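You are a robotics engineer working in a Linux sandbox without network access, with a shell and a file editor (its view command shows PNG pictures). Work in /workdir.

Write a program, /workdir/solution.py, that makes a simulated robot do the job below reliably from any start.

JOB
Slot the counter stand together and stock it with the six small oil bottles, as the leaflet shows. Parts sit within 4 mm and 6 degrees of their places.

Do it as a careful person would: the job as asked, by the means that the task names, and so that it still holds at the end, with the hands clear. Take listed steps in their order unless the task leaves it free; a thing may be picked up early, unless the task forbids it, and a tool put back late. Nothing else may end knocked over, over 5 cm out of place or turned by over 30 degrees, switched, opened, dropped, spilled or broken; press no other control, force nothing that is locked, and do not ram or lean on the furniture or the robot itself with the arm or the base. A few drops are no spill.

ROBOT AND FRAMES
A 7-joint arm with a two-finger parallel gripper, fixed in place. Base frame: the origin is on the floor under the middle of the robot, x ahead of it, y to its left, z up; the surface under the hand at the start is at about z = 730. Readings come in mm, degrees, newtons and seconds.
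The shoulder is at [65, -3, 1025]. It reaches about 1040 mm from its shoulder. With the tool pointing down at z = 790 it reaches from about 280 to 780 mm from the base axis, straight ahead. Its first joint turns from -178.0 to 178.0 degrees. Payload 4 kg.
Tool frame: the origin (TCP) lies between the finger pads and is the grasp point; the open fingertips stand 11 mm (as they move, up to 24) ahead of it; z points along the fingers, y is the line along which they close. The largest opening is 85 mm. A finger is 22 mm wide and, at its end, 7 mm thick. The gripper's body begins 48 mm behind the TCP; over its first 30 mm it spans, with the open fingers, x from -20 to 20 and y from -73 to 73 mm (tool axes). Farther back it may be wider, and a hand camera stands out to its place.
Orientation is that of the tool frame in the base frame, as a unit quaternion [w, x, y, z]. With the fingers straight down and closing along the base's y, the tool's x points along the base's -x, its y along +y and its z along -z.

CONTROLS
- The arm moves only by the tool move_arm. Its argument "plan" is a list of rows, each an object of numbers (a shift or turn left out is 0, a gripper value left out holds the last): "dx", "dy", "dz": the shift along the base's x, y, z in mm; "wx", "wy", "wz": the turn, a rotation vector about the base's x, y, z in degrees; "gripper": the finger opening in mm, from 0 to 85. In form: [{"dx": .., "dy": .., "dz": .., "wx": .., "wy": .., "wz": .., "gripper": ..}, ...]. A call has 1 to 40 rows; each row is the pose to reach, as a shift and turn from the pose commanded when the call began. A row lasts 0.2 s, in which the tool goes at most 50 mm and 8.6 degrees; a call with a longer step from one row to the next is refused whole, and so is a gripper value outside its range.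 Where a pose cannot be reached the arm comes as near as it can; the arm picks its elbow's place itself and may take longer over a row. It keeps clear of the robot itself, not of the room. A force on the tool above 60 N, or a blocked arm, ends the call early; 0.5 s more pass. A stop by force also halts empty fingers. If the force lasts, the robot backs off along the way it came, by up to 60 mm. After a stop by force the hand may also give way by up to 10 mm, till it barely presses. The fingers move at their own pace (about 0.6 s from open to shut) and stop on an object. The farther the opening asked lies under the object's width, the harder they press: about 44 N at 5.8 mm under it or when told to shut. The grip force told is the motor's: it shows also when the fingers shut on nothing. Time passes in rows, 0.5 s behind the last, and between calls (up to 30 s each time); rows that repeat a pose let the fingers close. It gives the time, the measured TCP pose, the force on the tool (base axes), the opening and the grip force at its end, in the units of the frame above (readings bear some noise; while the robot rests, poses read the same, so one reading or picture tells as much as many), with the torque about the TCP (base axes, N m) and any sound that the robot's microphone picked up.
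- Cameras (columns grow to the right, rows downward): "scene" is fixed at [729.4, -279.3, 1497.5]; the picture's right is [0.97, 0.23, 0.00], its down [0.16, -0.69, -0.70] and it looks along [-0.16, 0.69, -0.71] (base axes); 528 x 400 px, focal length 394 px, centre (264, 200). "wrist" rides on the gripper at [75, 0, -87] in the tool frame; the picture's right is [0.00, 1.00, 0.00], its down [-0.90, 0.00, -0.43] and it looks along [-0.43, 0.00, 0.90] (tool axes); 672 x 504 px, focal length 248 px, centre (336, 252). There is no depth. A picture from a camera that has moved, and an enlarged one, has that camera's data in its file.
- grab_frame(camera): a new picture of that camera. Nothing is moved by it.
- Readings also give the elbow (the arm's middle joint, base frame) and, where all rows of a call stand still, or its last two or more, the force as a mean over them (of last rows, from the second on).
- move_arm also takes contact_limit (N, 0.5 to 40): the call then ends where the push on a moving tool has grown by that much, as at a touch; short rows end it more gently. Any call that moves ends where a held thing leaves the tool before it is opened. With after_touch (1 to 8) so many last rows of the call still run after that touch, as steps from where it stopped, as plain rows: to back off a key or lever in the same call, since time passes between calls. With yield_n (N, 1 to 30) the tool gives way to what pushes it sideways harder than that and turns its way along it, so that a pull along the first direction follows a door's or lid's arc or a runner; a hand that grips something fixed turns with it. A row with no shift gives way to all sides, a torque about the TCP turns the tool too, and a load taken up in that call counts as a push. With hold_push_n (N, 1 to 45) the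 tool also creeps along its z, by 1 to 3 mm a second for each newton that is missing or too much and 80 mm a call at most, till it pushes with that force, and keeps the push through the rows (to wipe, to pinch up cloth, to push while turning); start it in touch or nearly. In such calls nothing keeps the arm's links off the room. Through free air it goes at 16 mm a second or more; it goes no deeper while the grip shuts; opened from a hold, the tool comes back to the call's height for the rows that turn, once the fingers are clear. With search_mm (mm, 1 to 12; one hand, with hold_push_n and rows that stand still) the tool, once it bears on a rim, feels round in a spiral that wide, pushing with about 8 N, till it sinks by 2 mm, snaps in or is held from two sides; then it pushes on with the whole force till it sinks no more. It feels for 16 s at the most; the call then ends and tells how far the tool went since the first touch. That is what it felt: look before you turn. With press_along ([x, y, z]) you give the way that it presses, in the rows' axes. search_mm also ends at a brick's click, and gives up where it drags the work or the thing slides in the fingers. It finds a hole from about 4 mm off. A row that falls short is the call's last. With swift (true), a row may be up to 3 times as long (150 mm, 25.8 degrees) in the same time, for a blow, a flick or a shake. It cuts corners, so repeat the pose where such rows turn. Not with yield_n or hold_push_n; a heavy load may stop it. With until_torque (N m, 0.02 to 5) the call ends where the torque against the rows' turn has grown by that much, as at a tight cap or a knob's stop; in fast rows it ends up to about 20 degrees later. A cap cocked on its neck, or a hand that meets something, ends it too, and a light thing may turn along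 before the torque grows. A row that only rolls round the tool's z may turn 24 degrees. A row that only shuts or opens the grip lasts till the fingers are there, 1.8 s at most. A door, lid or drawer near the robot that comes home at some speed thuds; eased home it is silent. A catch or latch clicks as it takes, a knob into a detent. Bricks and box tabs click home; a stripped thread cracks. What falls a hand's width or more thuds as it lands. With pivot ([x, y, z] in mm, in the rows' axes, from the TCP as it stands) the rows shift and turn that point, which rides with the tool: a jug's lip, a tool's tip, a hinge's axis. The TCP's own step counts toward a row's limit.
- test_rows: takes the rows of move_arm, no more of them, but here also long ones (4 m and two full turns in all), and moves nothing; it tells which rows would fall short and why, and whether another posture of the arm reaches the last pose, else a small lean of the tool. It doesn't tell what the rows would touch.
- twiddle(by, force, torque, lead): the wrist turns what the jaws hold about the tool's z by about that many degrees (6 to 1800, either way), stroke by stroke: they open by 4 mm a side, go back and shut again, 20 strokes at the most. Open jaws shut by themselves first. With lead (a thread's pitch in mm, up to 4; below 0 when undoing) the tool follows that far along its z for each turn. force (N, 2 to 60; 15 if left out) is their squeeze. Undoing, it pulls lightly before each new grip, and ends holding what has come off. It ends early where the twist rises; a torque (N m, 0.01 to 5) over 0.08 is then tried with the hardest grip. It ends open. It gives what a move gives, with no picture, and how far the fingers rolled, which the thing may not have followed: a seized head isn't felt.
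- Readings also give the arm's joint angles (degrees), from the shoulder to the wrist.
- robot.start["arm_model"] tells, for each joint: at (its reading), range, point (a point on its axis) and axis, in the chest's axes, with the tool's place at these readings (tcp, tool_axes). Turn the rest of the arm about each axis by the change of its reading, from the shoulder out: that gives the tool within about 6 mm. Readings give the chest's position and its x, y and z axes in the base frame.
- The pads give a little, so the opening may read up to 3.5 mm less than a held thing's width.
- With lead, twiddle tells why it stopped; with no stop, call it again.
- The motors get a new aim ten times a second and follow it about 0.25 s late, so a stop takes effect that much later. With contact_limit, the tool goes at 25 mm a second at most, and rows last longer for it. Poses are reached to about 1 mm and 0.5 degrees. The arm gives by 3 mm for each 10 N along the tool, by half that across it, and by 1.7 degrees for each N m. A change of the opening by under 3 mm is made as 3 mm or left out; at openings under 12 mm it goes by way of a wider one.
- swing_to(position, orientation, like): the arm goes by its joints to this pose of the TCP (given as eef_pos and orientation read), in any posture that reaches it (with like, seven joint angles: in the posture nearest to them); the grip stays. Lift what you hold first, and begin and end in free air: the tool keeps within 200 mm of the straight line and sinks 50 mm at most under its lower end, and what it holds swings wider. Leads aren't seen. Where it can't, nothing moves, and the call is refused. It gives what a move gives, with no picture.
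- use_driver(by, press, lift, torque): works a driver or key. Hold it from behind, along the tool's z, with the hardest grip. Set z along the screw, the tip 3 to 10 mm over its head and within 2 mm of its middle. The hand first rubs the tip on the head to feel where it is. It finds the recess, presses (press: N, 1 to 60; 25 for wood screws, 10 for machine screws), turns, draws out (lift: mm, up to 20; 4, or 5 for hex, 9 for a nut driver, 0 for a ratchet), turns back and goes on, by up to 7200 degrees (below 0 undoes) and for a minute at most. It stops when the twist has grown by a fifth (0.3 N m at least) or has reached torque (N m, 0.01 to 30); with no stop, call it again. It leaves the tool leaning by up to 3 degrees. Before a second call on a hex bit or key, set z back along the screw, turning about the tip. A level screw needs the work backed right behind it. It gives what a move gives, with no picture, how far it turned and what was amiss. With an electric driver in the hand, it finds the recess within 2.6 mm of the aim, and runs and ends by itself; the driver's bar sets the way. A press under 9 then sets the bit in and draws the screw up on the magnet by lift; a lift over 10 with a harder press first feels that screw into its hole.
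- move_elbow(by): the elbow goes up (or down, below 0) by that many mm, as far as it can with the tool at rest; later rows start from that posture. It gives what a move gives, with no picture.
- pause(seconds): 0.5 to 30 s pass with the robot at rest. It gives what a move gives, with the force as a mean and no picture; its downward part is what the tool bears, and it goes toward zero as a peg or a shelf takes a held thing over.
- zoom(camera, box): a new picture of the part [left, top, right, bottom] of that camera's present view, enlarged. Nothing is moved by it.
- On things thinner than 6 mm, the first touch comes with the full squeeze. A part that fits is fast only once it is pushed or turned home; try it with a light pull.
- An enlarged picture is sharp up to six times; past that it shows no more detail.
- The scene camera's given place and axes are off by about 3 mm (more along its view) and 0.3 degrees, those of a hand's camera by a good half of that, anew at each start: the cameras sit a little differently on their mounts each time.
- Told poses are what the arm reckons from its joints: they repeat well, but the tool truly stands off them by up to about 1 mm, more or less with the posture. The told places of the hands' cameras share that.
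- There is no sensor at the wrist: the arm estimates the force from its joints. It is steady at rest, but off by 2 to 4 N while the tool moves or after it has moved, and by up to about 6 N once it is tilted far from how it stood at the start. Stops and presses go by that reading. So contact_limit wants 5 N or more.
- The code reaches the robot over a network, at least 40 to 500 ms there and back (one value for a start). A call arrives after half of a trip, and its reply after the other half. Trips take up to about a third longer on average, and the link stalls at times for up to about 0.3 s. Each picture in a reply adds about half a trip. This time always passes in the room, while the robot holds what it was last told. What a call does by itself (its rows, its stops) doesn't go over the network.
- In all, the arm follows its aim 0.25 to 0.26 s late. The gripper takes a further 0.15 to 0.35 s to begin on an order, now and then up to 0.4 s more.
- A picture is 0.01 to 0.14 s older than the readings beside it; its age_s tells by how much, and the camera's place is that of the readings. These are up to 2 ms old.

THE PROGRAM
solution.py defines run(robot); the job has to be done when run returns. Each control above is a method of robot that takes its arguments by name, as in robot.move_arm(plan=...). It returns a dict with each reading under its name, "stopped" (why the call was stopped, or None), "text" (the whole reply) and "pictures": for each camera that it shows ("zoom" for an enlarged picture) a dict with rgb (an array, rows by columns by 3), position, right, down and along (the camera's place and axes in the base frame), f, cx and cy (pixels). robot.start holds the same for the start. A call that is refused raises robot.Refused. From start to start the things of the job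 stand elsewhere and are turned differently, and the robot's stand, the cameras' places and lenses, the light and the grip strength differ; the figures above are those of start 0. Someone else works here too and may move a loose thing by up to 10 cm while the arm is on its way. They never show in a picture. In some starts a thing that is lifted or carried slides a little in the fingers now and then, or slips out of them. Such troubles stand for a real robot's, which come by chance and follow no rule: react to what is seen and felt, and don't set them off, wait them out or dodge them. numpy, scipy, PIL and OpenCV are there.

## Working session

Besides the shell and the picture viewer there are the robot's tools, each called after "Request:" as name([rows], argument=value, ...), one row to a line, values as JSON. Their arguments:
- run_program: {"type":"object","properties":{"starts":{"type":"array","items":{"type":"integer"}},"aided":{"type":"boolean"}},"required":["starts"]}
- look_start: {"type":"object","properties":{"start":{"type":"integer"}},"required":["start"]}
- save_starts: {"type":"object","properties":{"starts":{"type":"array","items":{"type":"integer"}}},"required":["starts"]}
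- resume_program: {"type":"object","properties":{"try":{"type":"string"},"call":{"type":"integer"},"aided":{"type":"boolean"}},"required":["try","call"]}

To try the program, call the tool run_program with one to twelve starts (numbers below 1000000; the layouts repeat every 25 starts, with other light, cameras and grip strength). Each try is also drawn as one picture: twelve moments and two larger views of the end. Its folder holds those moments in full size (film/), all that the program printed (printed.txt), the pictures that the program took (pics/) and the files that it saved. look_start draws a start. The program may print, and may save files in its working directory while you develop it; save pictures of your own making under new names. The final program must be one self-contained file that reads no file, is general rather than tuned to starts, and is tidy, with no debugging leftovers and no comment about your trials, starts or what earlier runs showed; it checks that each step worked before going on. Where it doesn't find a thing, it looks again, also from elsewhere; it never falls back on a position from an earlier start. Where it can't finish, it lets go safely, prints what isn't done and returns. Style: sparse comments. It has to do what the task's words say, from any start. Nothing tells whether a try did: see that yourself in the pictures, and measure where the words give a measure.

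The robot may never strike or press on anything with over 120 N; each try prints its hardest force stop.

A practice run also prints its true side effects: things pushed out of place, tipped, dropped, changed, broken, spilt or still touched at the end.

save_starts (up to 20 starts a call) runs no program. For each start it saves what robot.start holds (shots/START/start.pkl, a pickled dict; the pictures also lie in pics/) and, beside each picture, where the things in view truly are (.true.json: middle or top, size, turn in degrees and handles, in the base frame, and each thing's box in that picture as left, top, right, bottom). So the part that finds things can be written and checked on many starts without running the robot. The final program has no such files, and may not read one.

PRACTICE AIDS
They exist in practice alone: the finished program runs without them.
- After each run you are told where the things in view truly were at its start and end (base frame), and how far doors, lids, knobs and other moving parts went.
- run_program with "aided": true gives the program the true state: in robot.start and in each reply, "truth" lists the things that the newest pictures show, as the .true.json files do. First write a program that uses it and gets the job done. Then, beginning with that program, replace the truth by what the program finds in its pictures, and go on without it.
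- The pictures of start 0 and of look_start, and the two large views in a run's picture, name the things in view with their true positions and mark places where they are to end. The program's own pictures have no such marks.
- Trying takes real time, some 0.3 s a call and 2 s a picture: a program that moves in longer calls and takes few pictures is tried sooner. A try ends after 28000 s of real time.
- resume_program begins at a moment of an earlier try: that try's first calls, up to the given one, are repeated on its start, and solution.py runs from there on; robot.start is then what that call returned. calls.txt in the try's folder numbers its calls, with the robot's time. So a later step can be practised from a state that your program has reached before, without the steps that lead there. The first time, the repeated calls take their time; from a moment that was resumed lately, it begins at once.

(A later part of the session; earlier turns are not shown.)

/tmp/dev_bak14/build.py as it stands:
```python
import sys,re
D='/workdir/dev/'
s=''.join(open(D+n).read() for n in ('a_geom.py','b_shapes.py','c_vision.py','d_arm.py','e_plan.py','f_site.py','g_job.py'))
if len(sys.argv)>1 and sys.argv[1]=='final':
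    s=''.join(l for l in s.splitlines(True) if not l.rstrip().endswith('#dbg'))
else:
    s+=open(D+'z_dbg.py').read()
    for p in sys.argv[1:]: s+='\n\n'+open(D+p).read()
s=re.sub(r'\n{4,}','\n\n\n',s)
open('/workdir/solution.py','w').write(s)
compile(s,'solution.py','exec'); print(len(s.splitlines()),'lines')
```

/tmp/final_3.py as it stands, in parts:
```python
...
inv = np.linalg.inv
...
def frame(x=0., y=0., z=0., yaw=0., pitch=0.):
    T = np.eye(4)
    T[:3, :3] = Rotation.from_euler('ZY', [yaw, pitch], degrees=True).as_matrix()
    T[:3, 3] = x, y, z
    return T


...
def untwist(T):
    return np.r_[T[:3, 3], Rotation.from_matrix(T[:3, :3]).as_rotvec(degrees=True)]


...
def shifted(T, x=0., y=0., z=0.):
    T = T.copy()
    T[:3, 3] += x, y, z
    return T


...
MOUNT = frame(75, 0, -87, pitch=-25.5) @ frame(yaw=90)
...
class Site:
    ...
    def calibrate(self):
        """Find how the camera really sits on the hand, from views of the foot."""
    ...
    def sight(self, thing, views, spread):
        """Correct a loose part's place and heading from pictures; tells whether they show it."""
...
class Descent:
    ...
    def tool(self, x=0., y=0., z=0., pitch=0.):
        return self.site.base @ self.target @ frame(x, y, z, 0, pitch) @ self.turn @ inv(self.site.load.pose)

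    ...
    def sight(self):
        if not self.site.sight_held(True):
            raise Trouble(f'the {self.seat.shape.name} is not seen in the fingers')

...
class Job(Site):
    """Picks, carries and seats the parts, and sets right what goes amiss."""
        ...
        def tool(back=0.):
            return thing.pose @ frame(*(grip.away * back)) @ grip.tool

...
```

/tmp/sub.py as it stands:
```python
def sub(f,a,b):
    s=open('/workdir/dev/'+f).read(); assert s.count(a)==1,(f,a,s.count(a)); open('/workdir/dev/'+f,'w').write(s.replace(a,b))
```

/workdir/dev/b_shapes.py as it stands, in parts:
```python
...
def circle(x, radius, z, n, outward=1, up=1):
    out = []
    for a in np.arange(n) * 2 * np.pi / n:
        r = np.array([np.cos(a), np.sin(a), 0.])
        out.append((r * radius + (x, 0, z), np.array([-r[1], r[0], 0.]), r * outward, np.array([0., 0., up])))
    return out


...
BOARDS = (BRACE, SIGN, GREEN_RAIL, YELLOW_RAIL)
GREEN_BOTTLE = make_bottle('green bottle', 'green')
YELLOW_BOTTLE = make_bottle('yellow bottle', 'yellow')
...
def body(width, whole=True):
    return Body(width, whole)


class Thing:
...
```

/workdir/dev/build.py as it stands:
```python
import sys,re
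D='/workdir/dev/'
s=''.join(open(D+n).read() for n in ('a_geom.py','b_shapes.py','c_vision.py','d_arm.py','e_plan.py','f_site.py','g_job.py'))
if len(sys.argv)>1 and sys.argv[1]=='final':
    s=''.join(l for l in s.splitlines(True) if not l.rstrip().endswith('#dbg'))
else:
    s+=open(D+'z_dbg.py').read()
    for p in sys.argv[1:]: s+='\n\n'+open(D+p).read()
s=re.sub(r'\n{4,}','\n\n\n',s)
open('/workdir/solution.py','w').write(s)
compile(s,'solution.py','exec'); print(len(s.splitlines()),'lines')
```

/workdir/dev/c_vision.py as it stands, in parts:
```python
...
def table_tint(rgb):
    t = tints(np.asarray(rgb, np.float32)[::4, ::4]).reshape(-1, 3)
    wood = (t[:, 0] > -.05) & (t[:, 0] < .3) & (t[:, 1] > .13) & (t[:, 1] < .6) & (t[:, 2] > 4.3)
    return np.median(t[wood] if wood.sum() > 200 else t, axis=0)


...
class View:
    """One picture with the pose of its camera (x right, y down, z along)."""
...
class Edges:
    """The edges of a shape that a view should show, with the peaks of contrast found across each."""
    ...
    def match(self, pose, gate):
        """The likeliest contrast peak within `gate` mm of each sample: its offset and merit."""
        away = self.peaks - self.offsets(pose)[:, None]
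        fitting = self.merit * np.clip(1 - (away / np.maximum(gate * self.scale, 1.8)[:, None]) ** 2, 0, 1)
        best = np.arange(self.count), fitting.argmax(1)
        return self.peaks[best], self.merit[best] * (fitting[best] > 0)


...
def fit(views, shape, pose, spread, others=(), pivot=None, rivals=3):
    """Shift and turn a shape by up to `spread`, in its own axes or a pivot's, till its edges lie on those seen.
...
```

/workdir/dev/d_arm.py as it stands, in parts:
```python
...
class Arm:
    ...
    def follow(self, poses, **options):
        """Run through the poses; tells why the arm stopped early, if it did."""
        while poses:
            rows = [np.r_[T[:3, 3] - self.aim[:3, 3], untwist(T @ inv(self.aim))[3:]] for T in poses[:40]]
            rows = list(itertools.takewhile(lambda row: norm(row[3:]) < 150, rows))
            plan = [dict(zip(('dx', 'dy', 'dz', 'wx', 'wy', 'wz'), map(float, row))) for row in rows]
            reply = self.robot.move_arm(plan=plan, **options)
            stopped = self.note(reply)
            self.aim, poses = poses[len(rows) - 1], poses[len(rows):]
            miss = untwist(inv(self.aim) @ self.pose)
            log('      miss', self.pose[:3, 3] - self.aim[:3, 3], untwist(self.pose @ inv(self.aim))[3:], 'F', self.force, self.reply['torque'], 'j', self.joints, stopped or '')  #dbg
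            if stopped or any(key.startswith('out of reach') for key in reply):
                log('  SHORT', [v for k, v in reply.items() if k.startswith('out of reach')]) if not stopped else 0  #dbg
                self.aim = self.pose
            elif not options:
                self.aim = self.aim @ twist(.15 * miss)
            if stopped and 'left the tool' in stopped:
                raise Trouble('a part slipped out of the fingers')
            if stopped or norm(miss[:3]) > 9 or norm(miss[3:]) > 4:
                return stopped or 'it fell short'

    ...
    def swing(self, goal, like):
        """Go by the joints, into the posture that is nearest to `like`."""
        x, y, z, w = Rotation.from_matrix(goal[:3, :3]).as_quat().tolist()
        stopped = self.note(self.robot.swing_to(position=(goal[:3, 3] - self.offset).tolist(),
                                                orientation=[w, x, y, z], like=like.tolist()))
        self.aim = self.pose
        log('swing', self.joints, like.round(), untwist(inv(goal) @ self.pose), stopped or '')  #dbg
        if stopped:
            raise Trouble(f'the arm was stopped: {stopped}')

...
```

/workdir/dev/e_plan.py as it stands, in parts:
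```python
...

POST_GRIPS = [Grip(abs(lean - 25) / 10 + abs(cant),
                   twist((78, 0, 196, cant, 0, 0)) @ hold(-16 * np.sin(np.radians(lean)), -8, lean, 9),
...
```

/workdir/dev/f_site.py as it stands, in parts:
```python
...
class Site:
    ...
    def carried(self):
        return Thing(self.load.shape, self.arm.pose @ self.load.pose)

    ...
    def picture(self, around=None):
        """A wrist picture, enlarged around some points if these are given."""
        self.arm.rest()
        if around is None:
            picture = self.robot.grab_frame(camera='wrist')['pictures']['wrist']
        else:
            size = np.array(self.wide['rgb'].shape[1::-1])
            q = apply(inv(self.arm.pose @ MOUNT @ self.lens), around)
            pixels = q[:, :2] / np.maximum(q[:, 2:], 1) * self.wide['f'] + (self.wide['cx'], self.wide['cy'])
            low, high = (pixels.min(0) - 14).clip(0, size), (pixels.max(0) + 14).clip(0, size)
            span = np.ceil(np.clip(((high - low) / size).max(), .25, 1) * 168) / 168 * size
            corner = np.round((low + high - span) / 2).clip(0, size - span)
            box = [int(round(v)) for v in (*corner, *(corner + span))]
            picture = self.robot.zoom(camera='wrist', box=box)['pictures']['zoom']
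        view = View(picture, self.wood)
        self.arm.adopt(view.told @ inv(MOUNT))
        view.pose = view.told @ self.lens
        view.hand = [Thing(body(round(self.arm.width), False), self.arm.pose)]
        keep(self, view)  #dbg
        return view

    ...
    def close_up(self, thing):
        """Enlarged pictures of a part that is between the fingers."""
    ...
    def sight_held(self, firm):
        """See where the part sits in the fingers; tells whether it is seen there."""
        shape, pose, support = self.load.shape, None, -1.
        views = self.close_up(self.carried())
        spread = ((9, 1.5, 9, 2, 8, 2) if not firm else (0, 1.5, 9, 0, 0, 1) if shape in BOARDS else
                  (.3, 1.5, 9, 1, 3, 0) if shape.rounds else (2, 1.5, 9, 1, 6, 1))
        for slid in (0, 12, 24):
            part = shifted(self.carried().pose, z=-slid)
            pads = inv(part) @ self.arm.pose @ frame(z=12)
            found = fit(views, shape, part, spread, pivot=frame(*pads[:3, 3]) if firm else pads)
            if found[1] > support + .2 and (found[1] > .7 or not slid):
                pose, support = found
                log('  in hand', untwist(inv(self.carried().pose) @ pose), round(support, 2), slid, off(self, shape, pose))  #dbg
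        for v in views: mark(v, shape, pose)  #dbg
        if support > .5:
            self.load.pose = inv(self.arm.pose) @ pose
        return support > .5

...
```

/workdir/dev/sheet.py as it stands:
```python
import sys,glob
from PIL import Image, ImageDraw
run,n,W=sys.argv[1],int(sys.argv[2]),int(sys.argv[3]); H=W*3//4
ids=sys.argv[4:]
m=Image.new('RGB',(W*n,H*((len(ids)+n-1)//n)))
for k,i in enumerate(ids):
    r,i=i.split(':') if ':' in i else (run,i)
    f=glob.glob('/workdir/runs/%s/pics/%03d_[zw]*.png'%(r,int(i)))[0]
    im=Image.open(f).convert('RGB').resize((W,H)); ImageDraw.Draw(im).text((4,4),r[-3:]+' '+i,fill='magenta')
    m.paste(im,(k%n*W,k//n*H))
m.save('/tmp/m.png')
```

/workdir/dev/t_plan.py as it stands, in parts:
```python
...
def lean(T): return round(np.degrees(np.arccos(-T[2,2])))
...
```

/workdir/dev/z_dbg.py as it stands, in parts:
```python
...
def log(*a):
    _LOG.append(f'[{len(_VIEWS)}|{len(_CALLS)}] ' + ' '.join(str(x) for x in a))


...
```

View /tmp/m.png

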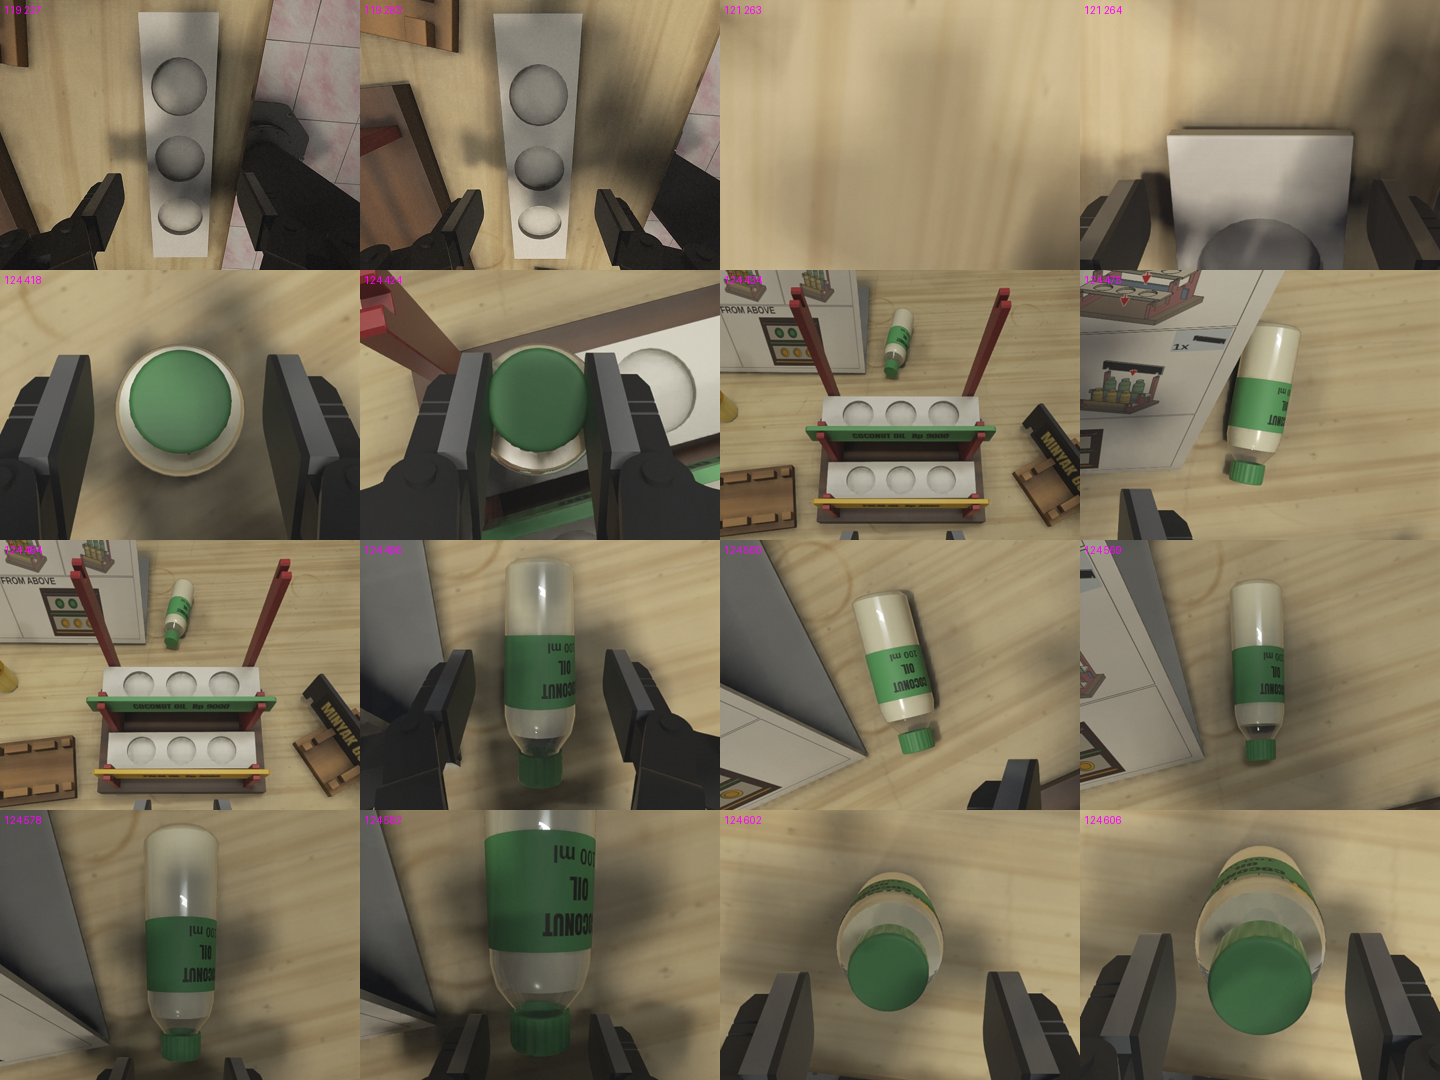

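```bash
cd /workdir && awk '{printf "%s:%s:%s ", $1, $2, $4}' runs/055_start124/calls.txt | sed 's/move_arm/m/g; s/pause/p/g; s/swing_to/SWING/g; s/grab_frame/G/g; s/zoom/Z/g' | tr ' ' '\n' | sed -n '362,412p' | tr '\n' ' '; echo; ls runs/055_start124/film; python dev/sheet.py 055_start124 2 560 424 425 612 613; grep -v '#dbg' dev/d_arm.py | sed -n '/def follow/,$p'
```

```text
362:712.2:p 363:712.2:Z 364:713.8:m 365:714.7:m 366:718.6:SWING 367:719.8:m 368:724.7:m 369:728.9:m 370:730.0:p 371:730.0:Z 372:730.8:m 373:733.0:m 374:734.0:p 375:734.1:Z 376:735.8:m 377:737.4:m 378:741.6:m 379:742.6:m 380:743.6:p 381:743.7:Z 382:743.8:G 383:745.5:m 384:750.1:m 385:753.9:m 386:755.4:m 387:756.6:m 388:758.1:m 389:761.0:m 390:762.0:p 391:762.1:Z 392:763.5:m 393:764.7:m 394:768.8:SWING 395:772.0:m 396:773.1:p 397:773.2:G 398:776.0:m 399:777.1:p 400:777.1:G 401:780.4:m 402:781.5:p 403:781.5:G 404:784.8:m 405:785.8:p 406:785.9:G 407:788.8:m 408:789.8:p 409:789.9:G 410:795.1:m 411:796.1:p 412:796.2:G 
00_0s.png
01_39s.png
02_100s.png
03_175s.png
04_248s.png
05_355s.png
06_441s.png
07_618s.png
08_847s.png
09_1047s.png
10_1224s.png
11_1429s.png
    def follow(self, poses, **options):
        """Run through the poses; tells why the arm stopped early, if it did."""
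        while poses:
            rows = [np.r_[T[:3, 3] - self.aim[:3, 3], untwist(T @ inv(self.aim))[3:]] for T in poses[:40]]
            rows = list(itertools.takewhile(lambda row: norm(row[3:]) < 150, rows))
            plan = [dict(zip(('dx', 'dy', 'dz', 'wx', 'wy', 'wz'), map(float, row))) for row in rows]
            reply = self.robot.move_arm(plan=plan, **options)
            stopped = self.note(reply)
            self.aim, poses = poses[len(rows) - 1], poses[len(rows):]
            miss = untwist(inv(self.aim) @ self.pose)
            if stopped or any(key.startswith('out of reach') for key in reply):
                self.aim = self.pose
            elif not options:
                self.aim = self.aim @ twist(.15 * miss)
            if stopped and 'left the tool' in stopped:
                raise Trouble('a part slipped out of the fingers')
            if stopped or norm(miss[:3]) > 9 or norm(miss[3:]) > 4:
                return stopped or 'it fell short'

    def run(self, poses):
        rows = [self.aim]
        for T in poses:
            step = untwist(inv(rows[-1]) @ attainable(T))
            n = int(max(norm(step[:3]) / 48, norm(step[3:]) / 8.3)) + 1
            rows += [rows[-1] @ twist(step * (k + 1) / n) for k in range(n)]
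        stopped = self.follow(rows[1:])
        if stopped:
            raise Trouble(f'the arm was stopped: {stopped}')

    def go(self, goal, step=30.):
        self.run(path(self.aim, goal, step))

    def feel(self, goal, step, limit=8.):
        """Move till the goal or a touch; tells whether there was a touch."""
        return bool(self.follow(path(self.aim, goal, step, step), contact_limit=limit))

    def press_to(self, goal, limit):
        """Like feel, and then on sideways by what friction and give have left of the way."""
        aim = goal
        for _ in range(4):
            if self.feel(aim, 1.5, limit) or norm((goal - self.pose)[:2, 3]) < .5:
                return
            aim = shifted(aim, *(.7 * (goal - self.pose)[:2, 3]))

    def swing(self, goal, like):
        """Go by the joints, into the posture that is nearest to `like`."""
        x, y, z, w = Rotation.from_matrix(goal[:3, :3]).as_quat().tolist()
        stopped = self.note(self.robot.swing_to(position=(goal[:3, 3] - self.offset).tolist(),
                                                orientation=[w, x, y, z], like=like.tolist()))
        self.aim = self.pose
        if stopped:
            raise Trouble(f'the arm was stopped: {stopped}')

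    def fingers(self, opening):
        self.note(self.robot.move_arm(plan=[{'gripper': float(opening)}]))
```

View /tmp/m.png

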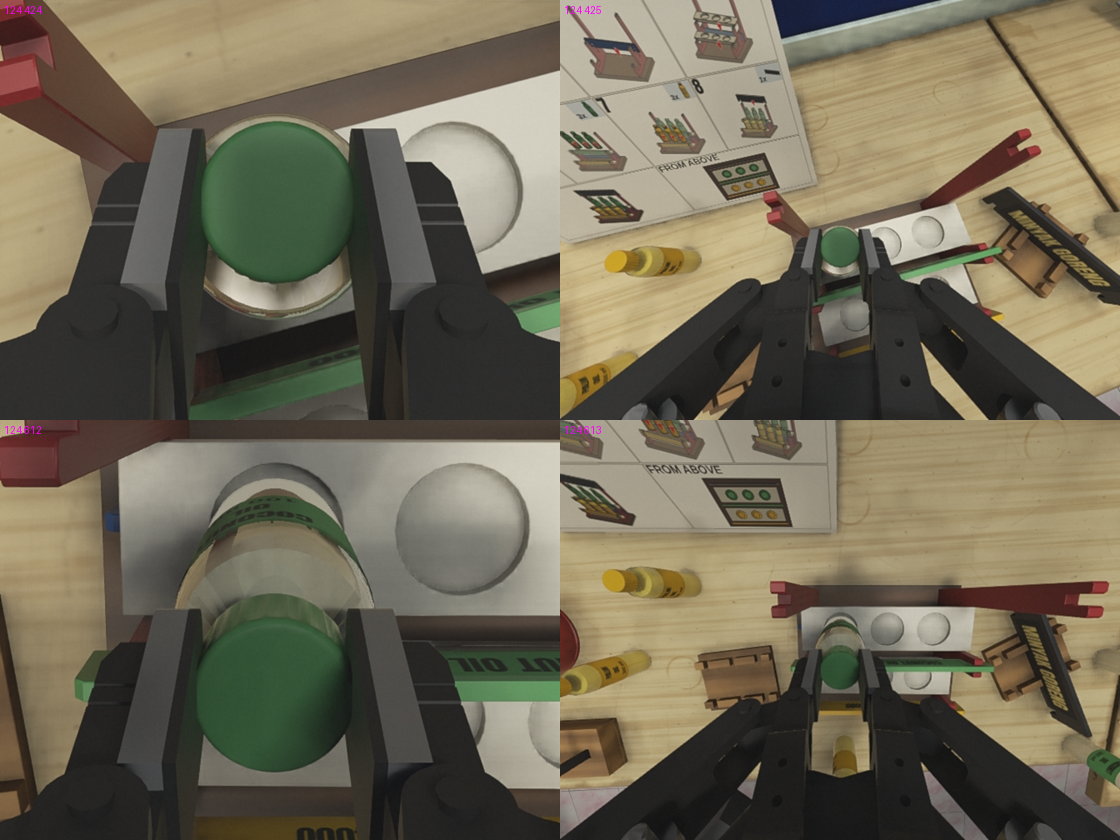

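```bash
cd /workdir && cat > solution.py <<'E'
import numpy as np
def show(robot, tag):
    r = robot.grab_frame(camera='wrist')
    p = r['pictures']['wrist']
    s = robot.zoom(camera='scene', box=[220, 110, 396, 243])
    print(tag, r.get('eef_pos'), r.get('orientation'), r.get('gripper_width'), r.get('force'))
    for t in s['truth']:
        if 'coconut' in t['name'] or 'shelf' in t['name'] or 'foot' in t['name']:
            print('   ', t['name'], t['centre'], t['yaw'], t['tilt'])
def run(robot):
    print(robot.start['text'][:600])
    show(robot, 'before')
    robot.move_arm(plan=[{'gripper': 42.}])
    show(robot, 'open')
    robot.move_arm(plan=[{'dz': 9.*k} for k in range(1, 5)])
    show(robot, 'up')
E
```

```text
(no output)
```

Request:
resume_program(try="055_start124", call=386, aided=true)

```text
start 124: the program ran to its end; ended at 758 s after 8 calls; force stops 0; side effects: none; picture: runs/056_start124/film.png
truly, at the start (base frame, mm): stand foot middle [610.0, 227.0, 740.0], turned -49.0 degrees; side panel middle [445.0, 328.0, 845.0], turned -41.0 degrees; side panel middle [718.0, 32.0, 845.0], turned -19.0 degrees; cross brace middle [414.0, 356.0, 760.0], turned 49.0 degrees; yellow price rail middle [382.0, 384.0, 756.0], turned 49.0 degrees; green price rail middle [797.0, 5.0, 756.0], turned 71.0 degrees; sign board middle [757.0, 18.0, 769.0], turned 71.0 degrees; bottle shelf middle [295.0, 242.0, 736.0], turned -46.0 degrees; small palm oil bottle middle [434.0, 140.0, 788.0], turned 23.0 degrees; small palm oil bottle middle [322.0, 503.0, 788.0], turned -124.0 degrees; small palm oil bottle middle [482.0, 511.0, 788.0], turned -1.0 degrees; bottle shelf middle [526.0, 20.0, 736.0], turned -46.0 degrees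; small coconut oil bottle middle [848.0, -81.0, 788.0], turned 119.0 degrees; small coconut oil bottle middle [713.0, -170.0, 788.0], turned 180.0 degrees; small coconut oil bottle middle [936.0, 189.0, 788.0], turned 70.0 degrees; board holder middle [757.0, 18.0, 742.0], turned -19.0 degrees
truly, at the end (base frame, mm): stand foot middle [608.0, 227.0, 740.0], turned -48.0 degrees; side panel middle [544.0, 298.0, 841.0], turned -48.0 degrees; side panel middle [671.0, 157.0, 842.0], turned -48.0 degrees; cross brace middle [637.0, 254.0, 786.0], turned -48.0 degrees; yellow price rail middle [549.0, 175.0, 796.0], turned -48.0 degrees; green price rail middle [607.0, 228.0, 838.0], turned -48.0 degrees; sign board middle [757.0, 18.0, 769.0], turned 71.0 degrees; bottle shelf middle [637.0, 254.0, 812.0], turned 132.0 degrees; small palm oil bottle middle [434.0, 140.0, 788.0], turned 23.0 degrees; small palm oil bottle middle [322.0, 503.0, 788.0], turned -124.0 degrees; small palm oil bottle middle [482.0, 511.0, 788.0], turned -1.0 degrees; bottle shelf middle [578.0, 202.0, 772.0], turned -48.0 degrees; small coconut oil bottle middle [848.0, -81.0, 788.0], turned 119.0 degrees; small coconut oil bottle middle [713.0, -170.0, 788.0], turned 180.0 degrees; small coconut oil bottle middle [769.0, 377.0, 749.0], turned 119.0 degrees; board holder middle [413.0, 356.0, 742.0], turned -41.0 degrees
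time: 755.4
eef_pos: [590.2, 291.7, 942.8]
orientation: [-0.074, 0.925, 0.221, 0.302]
force: [2.5, 1.3, -1.6]
torque: [-0.11, 0.21, 0.11]
gripper_width: 23.0
grasp_force: 41.9
joint angles: [29.7, 26.5, 0.4, 105.2, 5.3, 12.2, -7.3]
elbow: [225.9, 87.9, 1400.9]
joints allow a turn about the tool's z of: [230.0, -240.0]
chest position: [-0.1, -0.0, 1024.7]
chest axes: [[1.0, 0.0, 0.0], [0.0, 1.0, 0.0], [0.0, 0.0, 1.0]]
stopped in row 5: the force on the tool changed by as much as was asked; the commanded pose now lies on the row's line, as far along as the tool got
before None None None None
    stand foot [608.0, 227.0, 740.0] -48.0 0
    bottle shelf [637.0, 254.0, 812.0] 132.0 0
    bottle shelf [578.0, 202.0, 772.0] -48.0 1
    small coconut oil bottle [848.0, -81.0, 788.0] 119.0 0
    small coconut oil bottle [713.0, -170.0, 788.0] 180.0 0
    small coconut oil bottle [596.0, 295.0, 875.0] 82.0 4
open None None None None
    stand foot [608.0, 227.0, 740.0] -48.0 0
    bottle shelf [637.0, 254.0, 812.0] 132.0 0
    bottle shelf [578.0, 202.0, 772.0] -48.0 1
    small coconut oil bottle [848.0, -81.0, 788.0] 119.0 0
    small coconut oil bottle [713.0, -170.0, 788.0] 180.0 0
    small coconut oil bottle [769.0, 377.0, 749.0] 119.0 90
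up None None None None
    stand foot [608.0, 227.0, 740.0] -48.0 0
    bottle shelf [637.0, 254.0, 812.0] 132.0 0
    bottle shelf [578.0, 202.0, 772.0] -48.0 1
    small coconut oil bottle [848.0, -81.0, 788.0] 119.0 0
    small coconut oil bottle [713.0, -170.0, 788.0] 180.0 0
    small coconut oil bottle [769.0, 377.0, 749.0] 119.0 90
```

```bash
cd /workdir && cp /tmp/final_3.py solution.py; cat runs/056_start124/printed.txt | cut -c1-250; ls runs/056_start124/pics | tail -14
```

```text
time: 755.4
eef_pos: [590.2, 291.7, 942.8]
orientation: [-0.074, 0.925, 0.221, 0.302]
force: [2.5, 1.3, -1.6]
torque: [-0.11, 0.21, 0.11]
gripper_width: 23.0
grasp_force: 41.9
joint angles: [29.7, 26.5, 0.4, 105.2, 5.3, 12.2, -7.3]
elbow: [225.9, 87.9, 1400.9]
joints allow a turn about the tool's z of: [230.0, -240.0]
chest position: [-0.1, -0.0, 1024.7]
chest axes: [[1.0, 0.0, 0.0], [0.0, 1.0, 0.0], [0.0, 0.0, 1.0]]
stopped in row 5: the force on the tool changed by as much as was asked; the commanded pose now lies on the row's line, as far along as the tool got
before None None None None
    stand foot [608.0, 227.0, 740.0] -48.0 0
    bottle shelf [637.0, 254.0, 812.0] 132.0 0
    bottle shelf [578.0, 202.0, 772.0] -48.0 1
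    small coconut oil bottle [848.0, -81.0, 788.0] 119.0 0
    small coconut oil bottle [713.0, -170.0, 788.0] 180.0 0
    small coconut oil bottle [596.0, 295.0, 875.0] 82.0 4
open None None None None
    stand foot [608.0, 227.0, 740.0] -48.0 0
    bottle shelf [637.0, 254.0, 812.0] 132.0 0
    bottle shelf [578.0, 202.0, 772.0] -48.0 1
    small coconut oil bottle [848.0, -81.0, 788.0] 119.0 0
    small coconut oil bottle [713.0, -170.0, 788.0] 180.0 0
    small coconut oil bottle [769.0, 377.0, 749.0] 119.0 90
up None None None None
    stand foot [608.0, 227.0, 740.0] -48.0 0
    bottle shelf [637.0, 254.0, 812.0] 132.0 0
    bottle shelf [578.0, 202.0, 772.0] -48.0 1
    small coconut oil bottle [848.0, -81.0, 788.0] 119.0 0
    small coconut oil bottle [713.0, -170.0, 788.0] 180.0 0
    small coconut oil bottle [769.0, 377.0, 749.0] 119.0 90
431_wrist.json
431_wrist.png
432_zoom.json
432_zoom.png
434_wrist.json
434_wrist.png
435_zoom.json
435_zoom.png
437_wrist.json
437_wrist.png
438_zoom.json
438_zoom.png
```

```bash
cd /workdir && cmp solution.py /tmp/final_3.py; cat > dev/rep.py <<'E'
import sys, json, glob, types, numpy as np
from PIL import Image
src=''.join(open(f).read() for f in sorted(glob.glob('/workdir/dev/[a-g]_*.py')))+open('/workdir/dev/z_dbg.py').read()
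exec(src); mark=lambda *a:0
def start(run,foot):
    global D,job
    D='/workdir/runs/'+run+'/pics/'
    ids=sorted(int(f.split('/')[-1][:3]) for f in glob.glob(D+'*.png'))[2:]
    job=Job.__new__(Job); job.lens=np.eye(4); job.loose=[]; job.racks=[]; job.placed={}; job.load=None
    job.wood=table_tint(np.vstack([pic(ids[0])['rgb'],pic(ids[1])['rgb']]))
    job.base=foot; feed(*ids[2:7]); print(job.calibrate(),untwist(job.lens),job.base[:3,3])
def pic(i):
    f=glob.glob(D+'%03d_[zw]*.png'%i)[0]
    p=json.load(open(f[:-4]+'.json')); p['rgb']=np.array(Image.open(f).convert('RGB')); return p
def view(i,w=30):
    v=View(pic(i),job.wood); v.pose=v.told@job.lens; v.tool=v.told@inv(MOUNT)
    v.hand=[Thing(body(w,False),v.tool)]
    return v
def feed(*ids):
    job.tour=lambda *a: [view(i) for i in ids]
E
cat > /tmp/t1.py <<'E'
exec(open('/workdir/dev/rep.py').read())
start('055_start124',frame(610,227,730,-49))
th=Thing(GREEN_BOTTLE,frame(936,189,730))
v=view(418,42); th.pose=frame(936,189,730,np.degrees(np.arctan2(v.tool[1,2],v.tool[0,2])))
print('lean',np.degrees(np.arccos(-v.tool[2,2])))
print(job.sight(th,[view(414,42)],8),th.pose[:3,3],job.sight(th,[v],3),th.pose[:3,3])
load=inv(v.tool)@th.pose; print('tool in part',inv(load)[:3,3])
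h=view(424,23); print('lean',np.degrees(np.arccos(-h.tool[2,2])))
for spread in [(.3,1.5,9,1,3,0),(.3,1.5,9,1,1,0),(.3,1.5,9,1,0,0),(.3,1.5,0,1,0,0),(2,1.5,9,1,3,0),(2,1.5,9,1,0,0)]:
  for slid in (0,12,24):
    part=shifted(h.tool@load,z=-slid); pads=inv(part)@h.tool@frame(z=12)
    p,s=fit([h],GREEN_BOTTLE,part,spread,pivot=frame(*pads[:3,3]))
    print(spread,slid,untwist(inv(h.tool@load)@p),round(s,2))
import cv2
ims=[]
part=h.tool@load; pads=inv(part)@h.tool@frame(z=12)
for vv,P in ((v,th.pose),(h,part),(h,fit([h],GREEN_BOTTLE,part,(.3,1.5,9,1,3,0),pivot=frame(*pads[:3,3]))[0])):
    im=vv.rgb.astype(np.uint8).copy(); e=Edges(vv,GREEN_BOTTLE,P,1)
    for q in e.pixels: cv2.circle(im,tuple(int(round(a)) for a in q),2,(255,0,255),-1)
    ims.append(im[60:460,130:540])
Image.fromarray(np.hstack(ims)).save('/tmp/m.png')
E
OMP_NUM_THREADS=1 python /tmp/t1.py; grep -n "def make_bottle" -A14 dev/b_shapes.py; grep -v '#dbg' dev/c_vision.py | sed -n 215,226p
```

```text
True [-0.75  0.22  0.94  0.01  0.14  0.06] [608.91 226.9  730.  ]
lean 39.7347514056603
True [934.41 189.35 730.  ] True [934.47 189.18 730.  ]
tool in part [-10.2    0.12 125.75]
lean 39.62490939134428
(0.3, 1.5, 9, 1, 3, 0) 0 [ 0.58  0.43  4.83  0.01 -0.26 -0.  ] 0.66
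(0.3, 1.5, 9, 1, 3, 0) 12 [ 5.55  0.49 -3.79  0.04 -2.42  0.  ] 1.0
(0.3, 1.5, 9, 1, 3, 0) 24 [  0.89   0.08 -22.19   0.01  -0.34  -0.  ] 0.39
(0.3, 1.5, 9, 1, 1, 0) 0 [ 0.09  0.41  4.99  0.01 -0.03 -0.  ] 0.63
(0.3, 1.5, 9, 1, 1, 0) 12 [ 2.37  0.51 -3.39  0.04 -0.9  -0.  ] 1.0
(0.3, 1.5, 9, 1, 1, 0) 24 [  0.58   0.11 -22.47   0.01  -0.2   -0.  ] 0.39
(0.3, 1.5, 9, 1, 0, 0) 0 [ 0.03  0.41  5.    0.01 -0.   -0.  ] 0.63
(0.3, 1.5, 9, 1, 0, 0) 12 [ 0.19 -0.28 -6.53 -0.03  0.   -0.  ] 0.33
(0.3, 1.5, 9, 1, 0, 0) 24 [  0.12   0.08 -23.27   0.01   0.    -0.  ] 0.39
(0.3, 1.5, 0, 1, 0, 0) 0 [ 0.14  0.75 -0.    0.    0.   -0.  ] 0.71
(0.3, 1.5, 0, 1, 0, 0) 12 [  0.22   0.25 -12.     0.02   0.     0.  ] 0.39
(0.3, 1.5, 0, 1, 0, 0) 24 [  0.11  -0.03 -24.    -0.01   0.    -0.  ] 0.39
(2, 1.5, 9, 1, 3, 0) 0 [ 0.94  0.43  0.65  0.   -0.05  0.  ] 0.93
(2, 1.5, 9, 1, 3, 0) 12 [ 1.98  0.5   0.39  0.04 -0.56  0.  ] 0.93
(2, 1.5, 9, 1, 3, 0) 24 [  0.46   0.07 -22.13   0.    -0.12  -0.  ] 0.39
(2, 1.5, 9, 1, 0, 0) 0 [ 0.83  0.43  0.65  0.    0.   -0.  ] 0.93
(2, 1.5, 9, 1, 0, 0) 12 [ 0.85  0.5   0.45  0.04  0.   -0.  ] 0.93
(2, 1.5, 9, 1, 0, 0) 24 [  0.21   0.07 -22.14   0.     0.    -0.  ] 0.39
170:def make_bottle(name, colour):
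171-    edges = circle(0, CAP, 115.7, 48) + circle(0, 19.2, 38, 48, up=0) + circle(0, 19.2, 74, 48, up=0)
172-    boxes = [(-a, a, -b, b, 0, 90) for a, b in ((18, 6), (13.4, 13.4), (6, 18))]
173-    boxes += [(-a, a, -b, b, 90, 115.5) for a, b in ((11, 4), (8.2, 8.2), (4, 11))]
174-    shape = Shape(name, colour, edges, boxes, [(0, 0, 114), (0, 0, 106), (0, 0, 56)] + ring(8, 116, 6),
175-                  ring(27, 116, 10), ring(8, 106, 6) + ring(8, 112, 6) + ring(14, 44, 6) + ring(14, 68, 6),
176-                  ring(20, 111, 8) + ring(6, 125, 4) + ring(28, 56, 8))
177-    shape.rounds, shape.leeway[5] = [(CAP, 102, 115), (19.2, 39, 73)], 0
178-    return shape
179-
180-
181-FOOT, PANEL, SHELF = make_foot(), make_panel(), make_shelf()
182-BRACE = make_board('cross brace', 'blue', 36, 18)
183-GREEN_RAIL = make_board('green rail', 'green', 28, 12)
184-YELLOW_RAIL = make_board('yellow rail', 'yellow', 28, 12)
    J, peaks, merit, scale, _ = (a[::1 + len(a) // 300] for a in found)
    starts = np.vstack([zero, np.random.default_rng(0).uniform(-1, 1, (80 * rivals, len(free)))])
    widths = [np.hypot(1., w * scale) for w in np.geomspace(max(1., travel.max() / 4), .5, 8)]
    distinct = []
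    for x in settle(J, peaks, merit, widths, starts, zero)[0]:
        if len(distinct) < rivals and all(np.abs((x - other) * travel[free]).max() > 1 for other in distinct):
            distinct.append(x)
    _, x, support = max(map(refine, distinct), key=lambda result: result[0])
    return moved(x), support


class Search:
```

View /tmp/m.png

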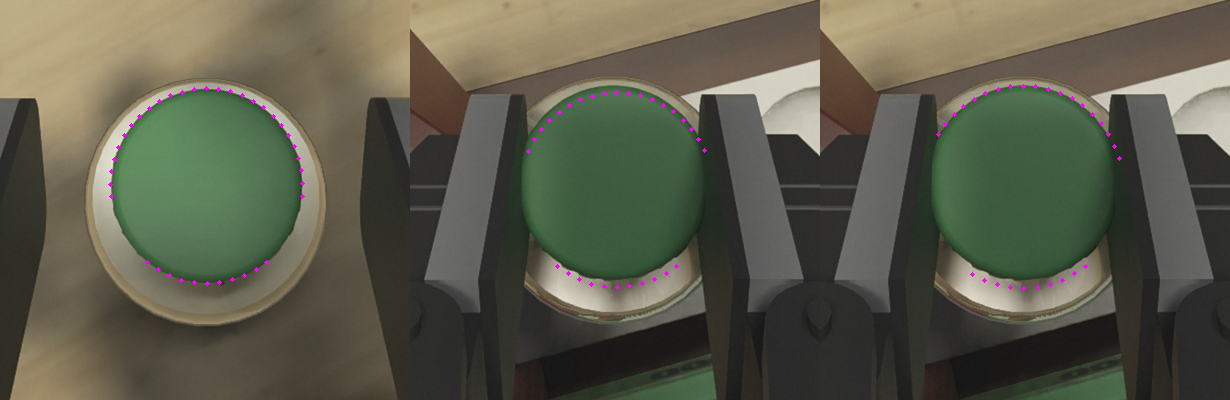

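```bash
cd /workdir && cat > /tmp/t2.py <<'E'
import sys,re
__name__='x'
exec(open('/workdir/dev/t_plan.py').read())
S=[(.3,1.5,9,1,3,0),(1,1.5,9,1,1.5,0),(1.5,1.5,9,1,1,0),(2,1.5,9,1,2,0)]
rows=[]
for d in sorted(glob.glob('/workdir/runs/0[345]*/views.pkl')):
    d=d[:-10]; run=d.split('/')[-1]
    if int(run[:3])<39: continue
    L=open(d+'/log.txt').read().split('\n')
    V,_=pickle.load(open(d+'/views.pkl','rb'))
    for k,l in enumerate(L):
        m=re.match(r'\[(\d+)\|\d+\]\s+in hand \[(.*?)\]',l)
        if not m: continue
        i=int(m[1]); v=V[i-1]
        if 'bottle' not in (v['held'] or ''): continue
        nxt=[x for x in L[k+1:k+25] if re.search('pushed \[|CAUGHT|TROUBLE|set down|in hand',x)][:1]
        if not nxt or 'pushed' not in nxt[0]: continue
        res=float(re.search(r'pushed \[(.*?)\]',nxt[0])[1].split()[2]); true=float(m[2].split()[2])-res
        w=View.__new__(View); w.rgb=cv2.imdecode(v['rgb'],1).astype(np.float32)
        for a in ('told','pose','f','centre','wood'): setattr(w,a,v[a])
        tool=v['told']@inv(MOUNT); w.hand=[Thing(body(round(v['width']),False),tool)]
        shape=GREEN_BOTTLE if 'green' in v['held'] else YELLOW_BOTTLE
        out=[]
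        for spread in S:
            pose,support=None,-1
            for slid in (0,12,24):
                part=shifted(tool@v['grip'],z=-slid); pads=inv(part)@tool@frame(z=12)
                f=fit([w],shape,part,spread,pivot=frame(*pads[:3,3]))
                if f[1]>support+.2 and (f[1]>.7 or not slid): pose,support=f
                if support>.8: break
            u=untwist(inv(tool@v['grip'])@pose); out+=[u[0],u[2]-true,u[4],support]
        rows.append([lean(tool),true]+out)
R=np.array(rows); np.save('/tmp/R.npy',R); print(len(R))
for lo,hi in ((0,10),(10,20),(20,30),(30,36),(36,50)):
    r=R[(R[:,0]>=lo)&(R[:,0]<hi)]
    if len(r):
        print('lean',lo,hi,len(r),'true',r[:,1].mean().round(2),r[:,1].std().round(2),r[:,1].min().round(1))
        for k,s in enumerate(S):
            q=r[:,2+4*k:6+4*k]; print('   ',s,'x',q[:,0].mean().round(2),np.abs(q[:,0]).max().round(1),'dz',q[:,1].mean().round(2),q[:,1].std().round(2),np.abs(q[:,1]).max().round(1),'pitch',np.abs(q[:,2]).max().round(1),'sup',q[:,3].mean().round(2),q[:,3].min().round(2))
E
time OMP_NUM_THREADS=1 python /tmp/t2.py 2>&1 | grep -v Warn | tail -32
```

```text
  nxt=[x for x in L[k+1:k+25] if re.search('pushed \[|CAUGHT|TROUBLE|set down|in hand',x)][:1]
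151
lean 10 20 131 true -0.24 0.96 -5.0
    (0.3, 1.5, 9, 1, 3, 0) x -0.42 2.5 dz 0.03 0.66 3.5 pitch 1.2 sup 0.93 0.64
    (1, 1.5, 9, 1, 1.5, 0) x -0.39 2.4 dz -0.0 0.89 3.6 pitch 1.0 sup 0.93 0.6
    (1.5, 1.5, 9, 1, 1, 0) x -0.38 2.3 dz -0.07 0.99 3.6 pitch 0.7 sup 0.93 0.6
    (2, 1.5, 9, 1, 2, 0) x -0.38 2.4 dz -0.05 1.08 3.6 pitch 0.8 sup 0.93 0.6
lean 20 30 7 true 0.09 0.29 -0.3
    (0.3, 1.5, 9, 1, 3, 0) x 0.02 1.6 dz 0.01 0.34 0.5 pitch 0.8 sup 0.99 0.96
    (1, 1.5, 9, 1, 1.5, 0) x -0.06 1.0 dz -0.01 0.59 1.0 pitch 0.6 sup 0.98 0.92
    (1.5, 1.5, 9, 1, 1, 0) x 0.09 0.6 dz -0.04 0.5 0.9 pitch 0.3 sup 0.97 0.86
    (2, 1.5, 9, 1, 2, 0) x 0.14 1.4 dz 0.02 0.62 1.0 pitch 0.6 sup 0.97 0.92
lean 30 36 11 true -0.42 1.41 -4.8
    (0.3, 1.5, 9, 1, 3, 0) x 0.15 1.1 dz -0.05 0.31 0.6 pitch 0.4 sup 0.98 0.91
    (1, 1.5, 9, 1, 1.5, 0) x 0.06 0.5 dz -0.01 0.36 0.7 pitch 0.0 sup 0.97 0.91
    (1.5, 1.5, 9, 1, 1, 0) x 0.06 0.5 dz -0.01 0.36 0.7 pitch 0.0 sup 0.97 0.91
    (2, 1.5, 9, 1, 2, 0) x 0.05 0.5 dz -0.01 0.36 0.7 pitch 0.0 sup 0.97 0.91
lean 36 50 2 true 0.05 0.18 -0.1
    (0.3, 1.5, 9, 1, 3, 0) x -1.27 2.0 dz 0.12 0.14 0.3 pitch 0.9 sup 0.9 0.9
    (1, 1.5, 9, 1, 1.5, 0) x -0.1 0.4 dz -0.06 0.16 0.2 pitch 0.0 sup 0.89 0.88
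    (1.5, 1.5, 9, 1, 1, 0) x -0.06 0.3 dz -0.03 0.15 0.2 pitch 0.0 sup 0.89 0.88
    (2, 1.5, 9, 1, 2, 0) x -0.07 0.3 dz -0.03 0.15 0.2 pitch 0.0 sup 0.89 0.88
real	0m16.205s
user	0m12.854s
sys	0m0.487s
```

```bash
cd /workdir && python - <<'E'
exec(open('/tmp/sub.py').read())
sub('f_site.py','''        views = self.close_up(self.carried())
        spread = ((9, 1.5, 9, 2, 8, 2) if not firm else (0, 1.5, 9, 0, 0, 1) if shape in BOARDS else
                  (.3, 1.5, 9, 1, 3, 0) if shape.rounds else (2, 1.5, 9, 1, 6, 1))
''','''        views, spread = self.close_up(self.carried()), play(self.load, firm)
''')
sub('e_plan.py','''POST_GRIPS = [''','''def play(load, firm):
    """How far a held part may have shifted and turned in the fingers; seen end on, a bottle shows no tilt."""
    if not firm:
        return 9, 1.5, 9, 2, 8, 2
    if load.shape.rounds:
        return (2, 1.5, 9, 1, 0, 0) if load.pose[2, 2] > -.88 else (.3, 1.5, 9, 1, 3, 0)
    return (0, 1.5, 9, 0, 0, 1) if load.shape in BOARDS else (2, 1.5, 9, 1, 6, 1)


POST_GRIPS = [''')
E
sed -i 's/^S=.*/S=[(.3,1.5,9,1,3,0),(2,1.5,9,1,0,0)]/' /tmp/t2.py; OMP_NUM_THREADS=1 python /tmp/t2.py 2>&1 | tail -6
cat > /tmp/t1.py <<'E'
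exec(open('/workdir/dev/rep.py').read())
start('055_start124',frame(610,227,730,-49))
v=view(418,42); th=Thing(GREEN_BOTTLE,frame(936,189,730,np.degrees(np.arctan2(v.tool[1,2],v.tool[0,2]))))
job.sight(th,[view(414,42)],8); job.sight(th,[v],3)
load=inv(v.tool)@th.pose; h=view(424,23); job.load=Thing(GREEN_BOTTLE,load); job.arm=types.SimpleNamespace(pose=h.tool); job.close_up=lambda t:[h]
print(job.sight_held(True),untwist(inv(load)@job.load.pose))
E
OMP_NUM_THREADS=1 python /tmp/t1.py; python dev/build.py final && awk 'length>120' solution.py | wc -l; cp solution.py /tmp/final_4.py; cp -r dev /tmp/dev_bak15
```

```text
lean 30 36 11 true -0.42 1.41 -4.8
    (0.3, 1.5, 9, 1, 3, 0) x 0.15 1.1 dz -0.05 0.31 0.6 pitch 0.4 sup 0.98 0.91
    (2, 1.5, 9, 1, 0, 0) x 0.06 0.5 dz -0.01 0.36 0.7 pitch 0.0 sup 0.97 0.91
lean 36 50 2 true 0.05 0.18 -0.1
    (0.3, 1.5, 9, 1, 3, 0) x -1.27 2.0 dz 0.12 0.14 0.3 pitch 0.9 sup 0.9 0.9
    (2, 1.5, 9, 1, 0, 0) x -0.06 0.3 dz -0.03 0.15 0.2 pitch 0.0 sup 0.89 0.88
True [-0.75  0.22  0.94  0.01  0.14  0.06] [608.91 226.9  730.  ]
True [0.83 0.43 0.65 0.   0.   0.  ]
2034 lines
0
```

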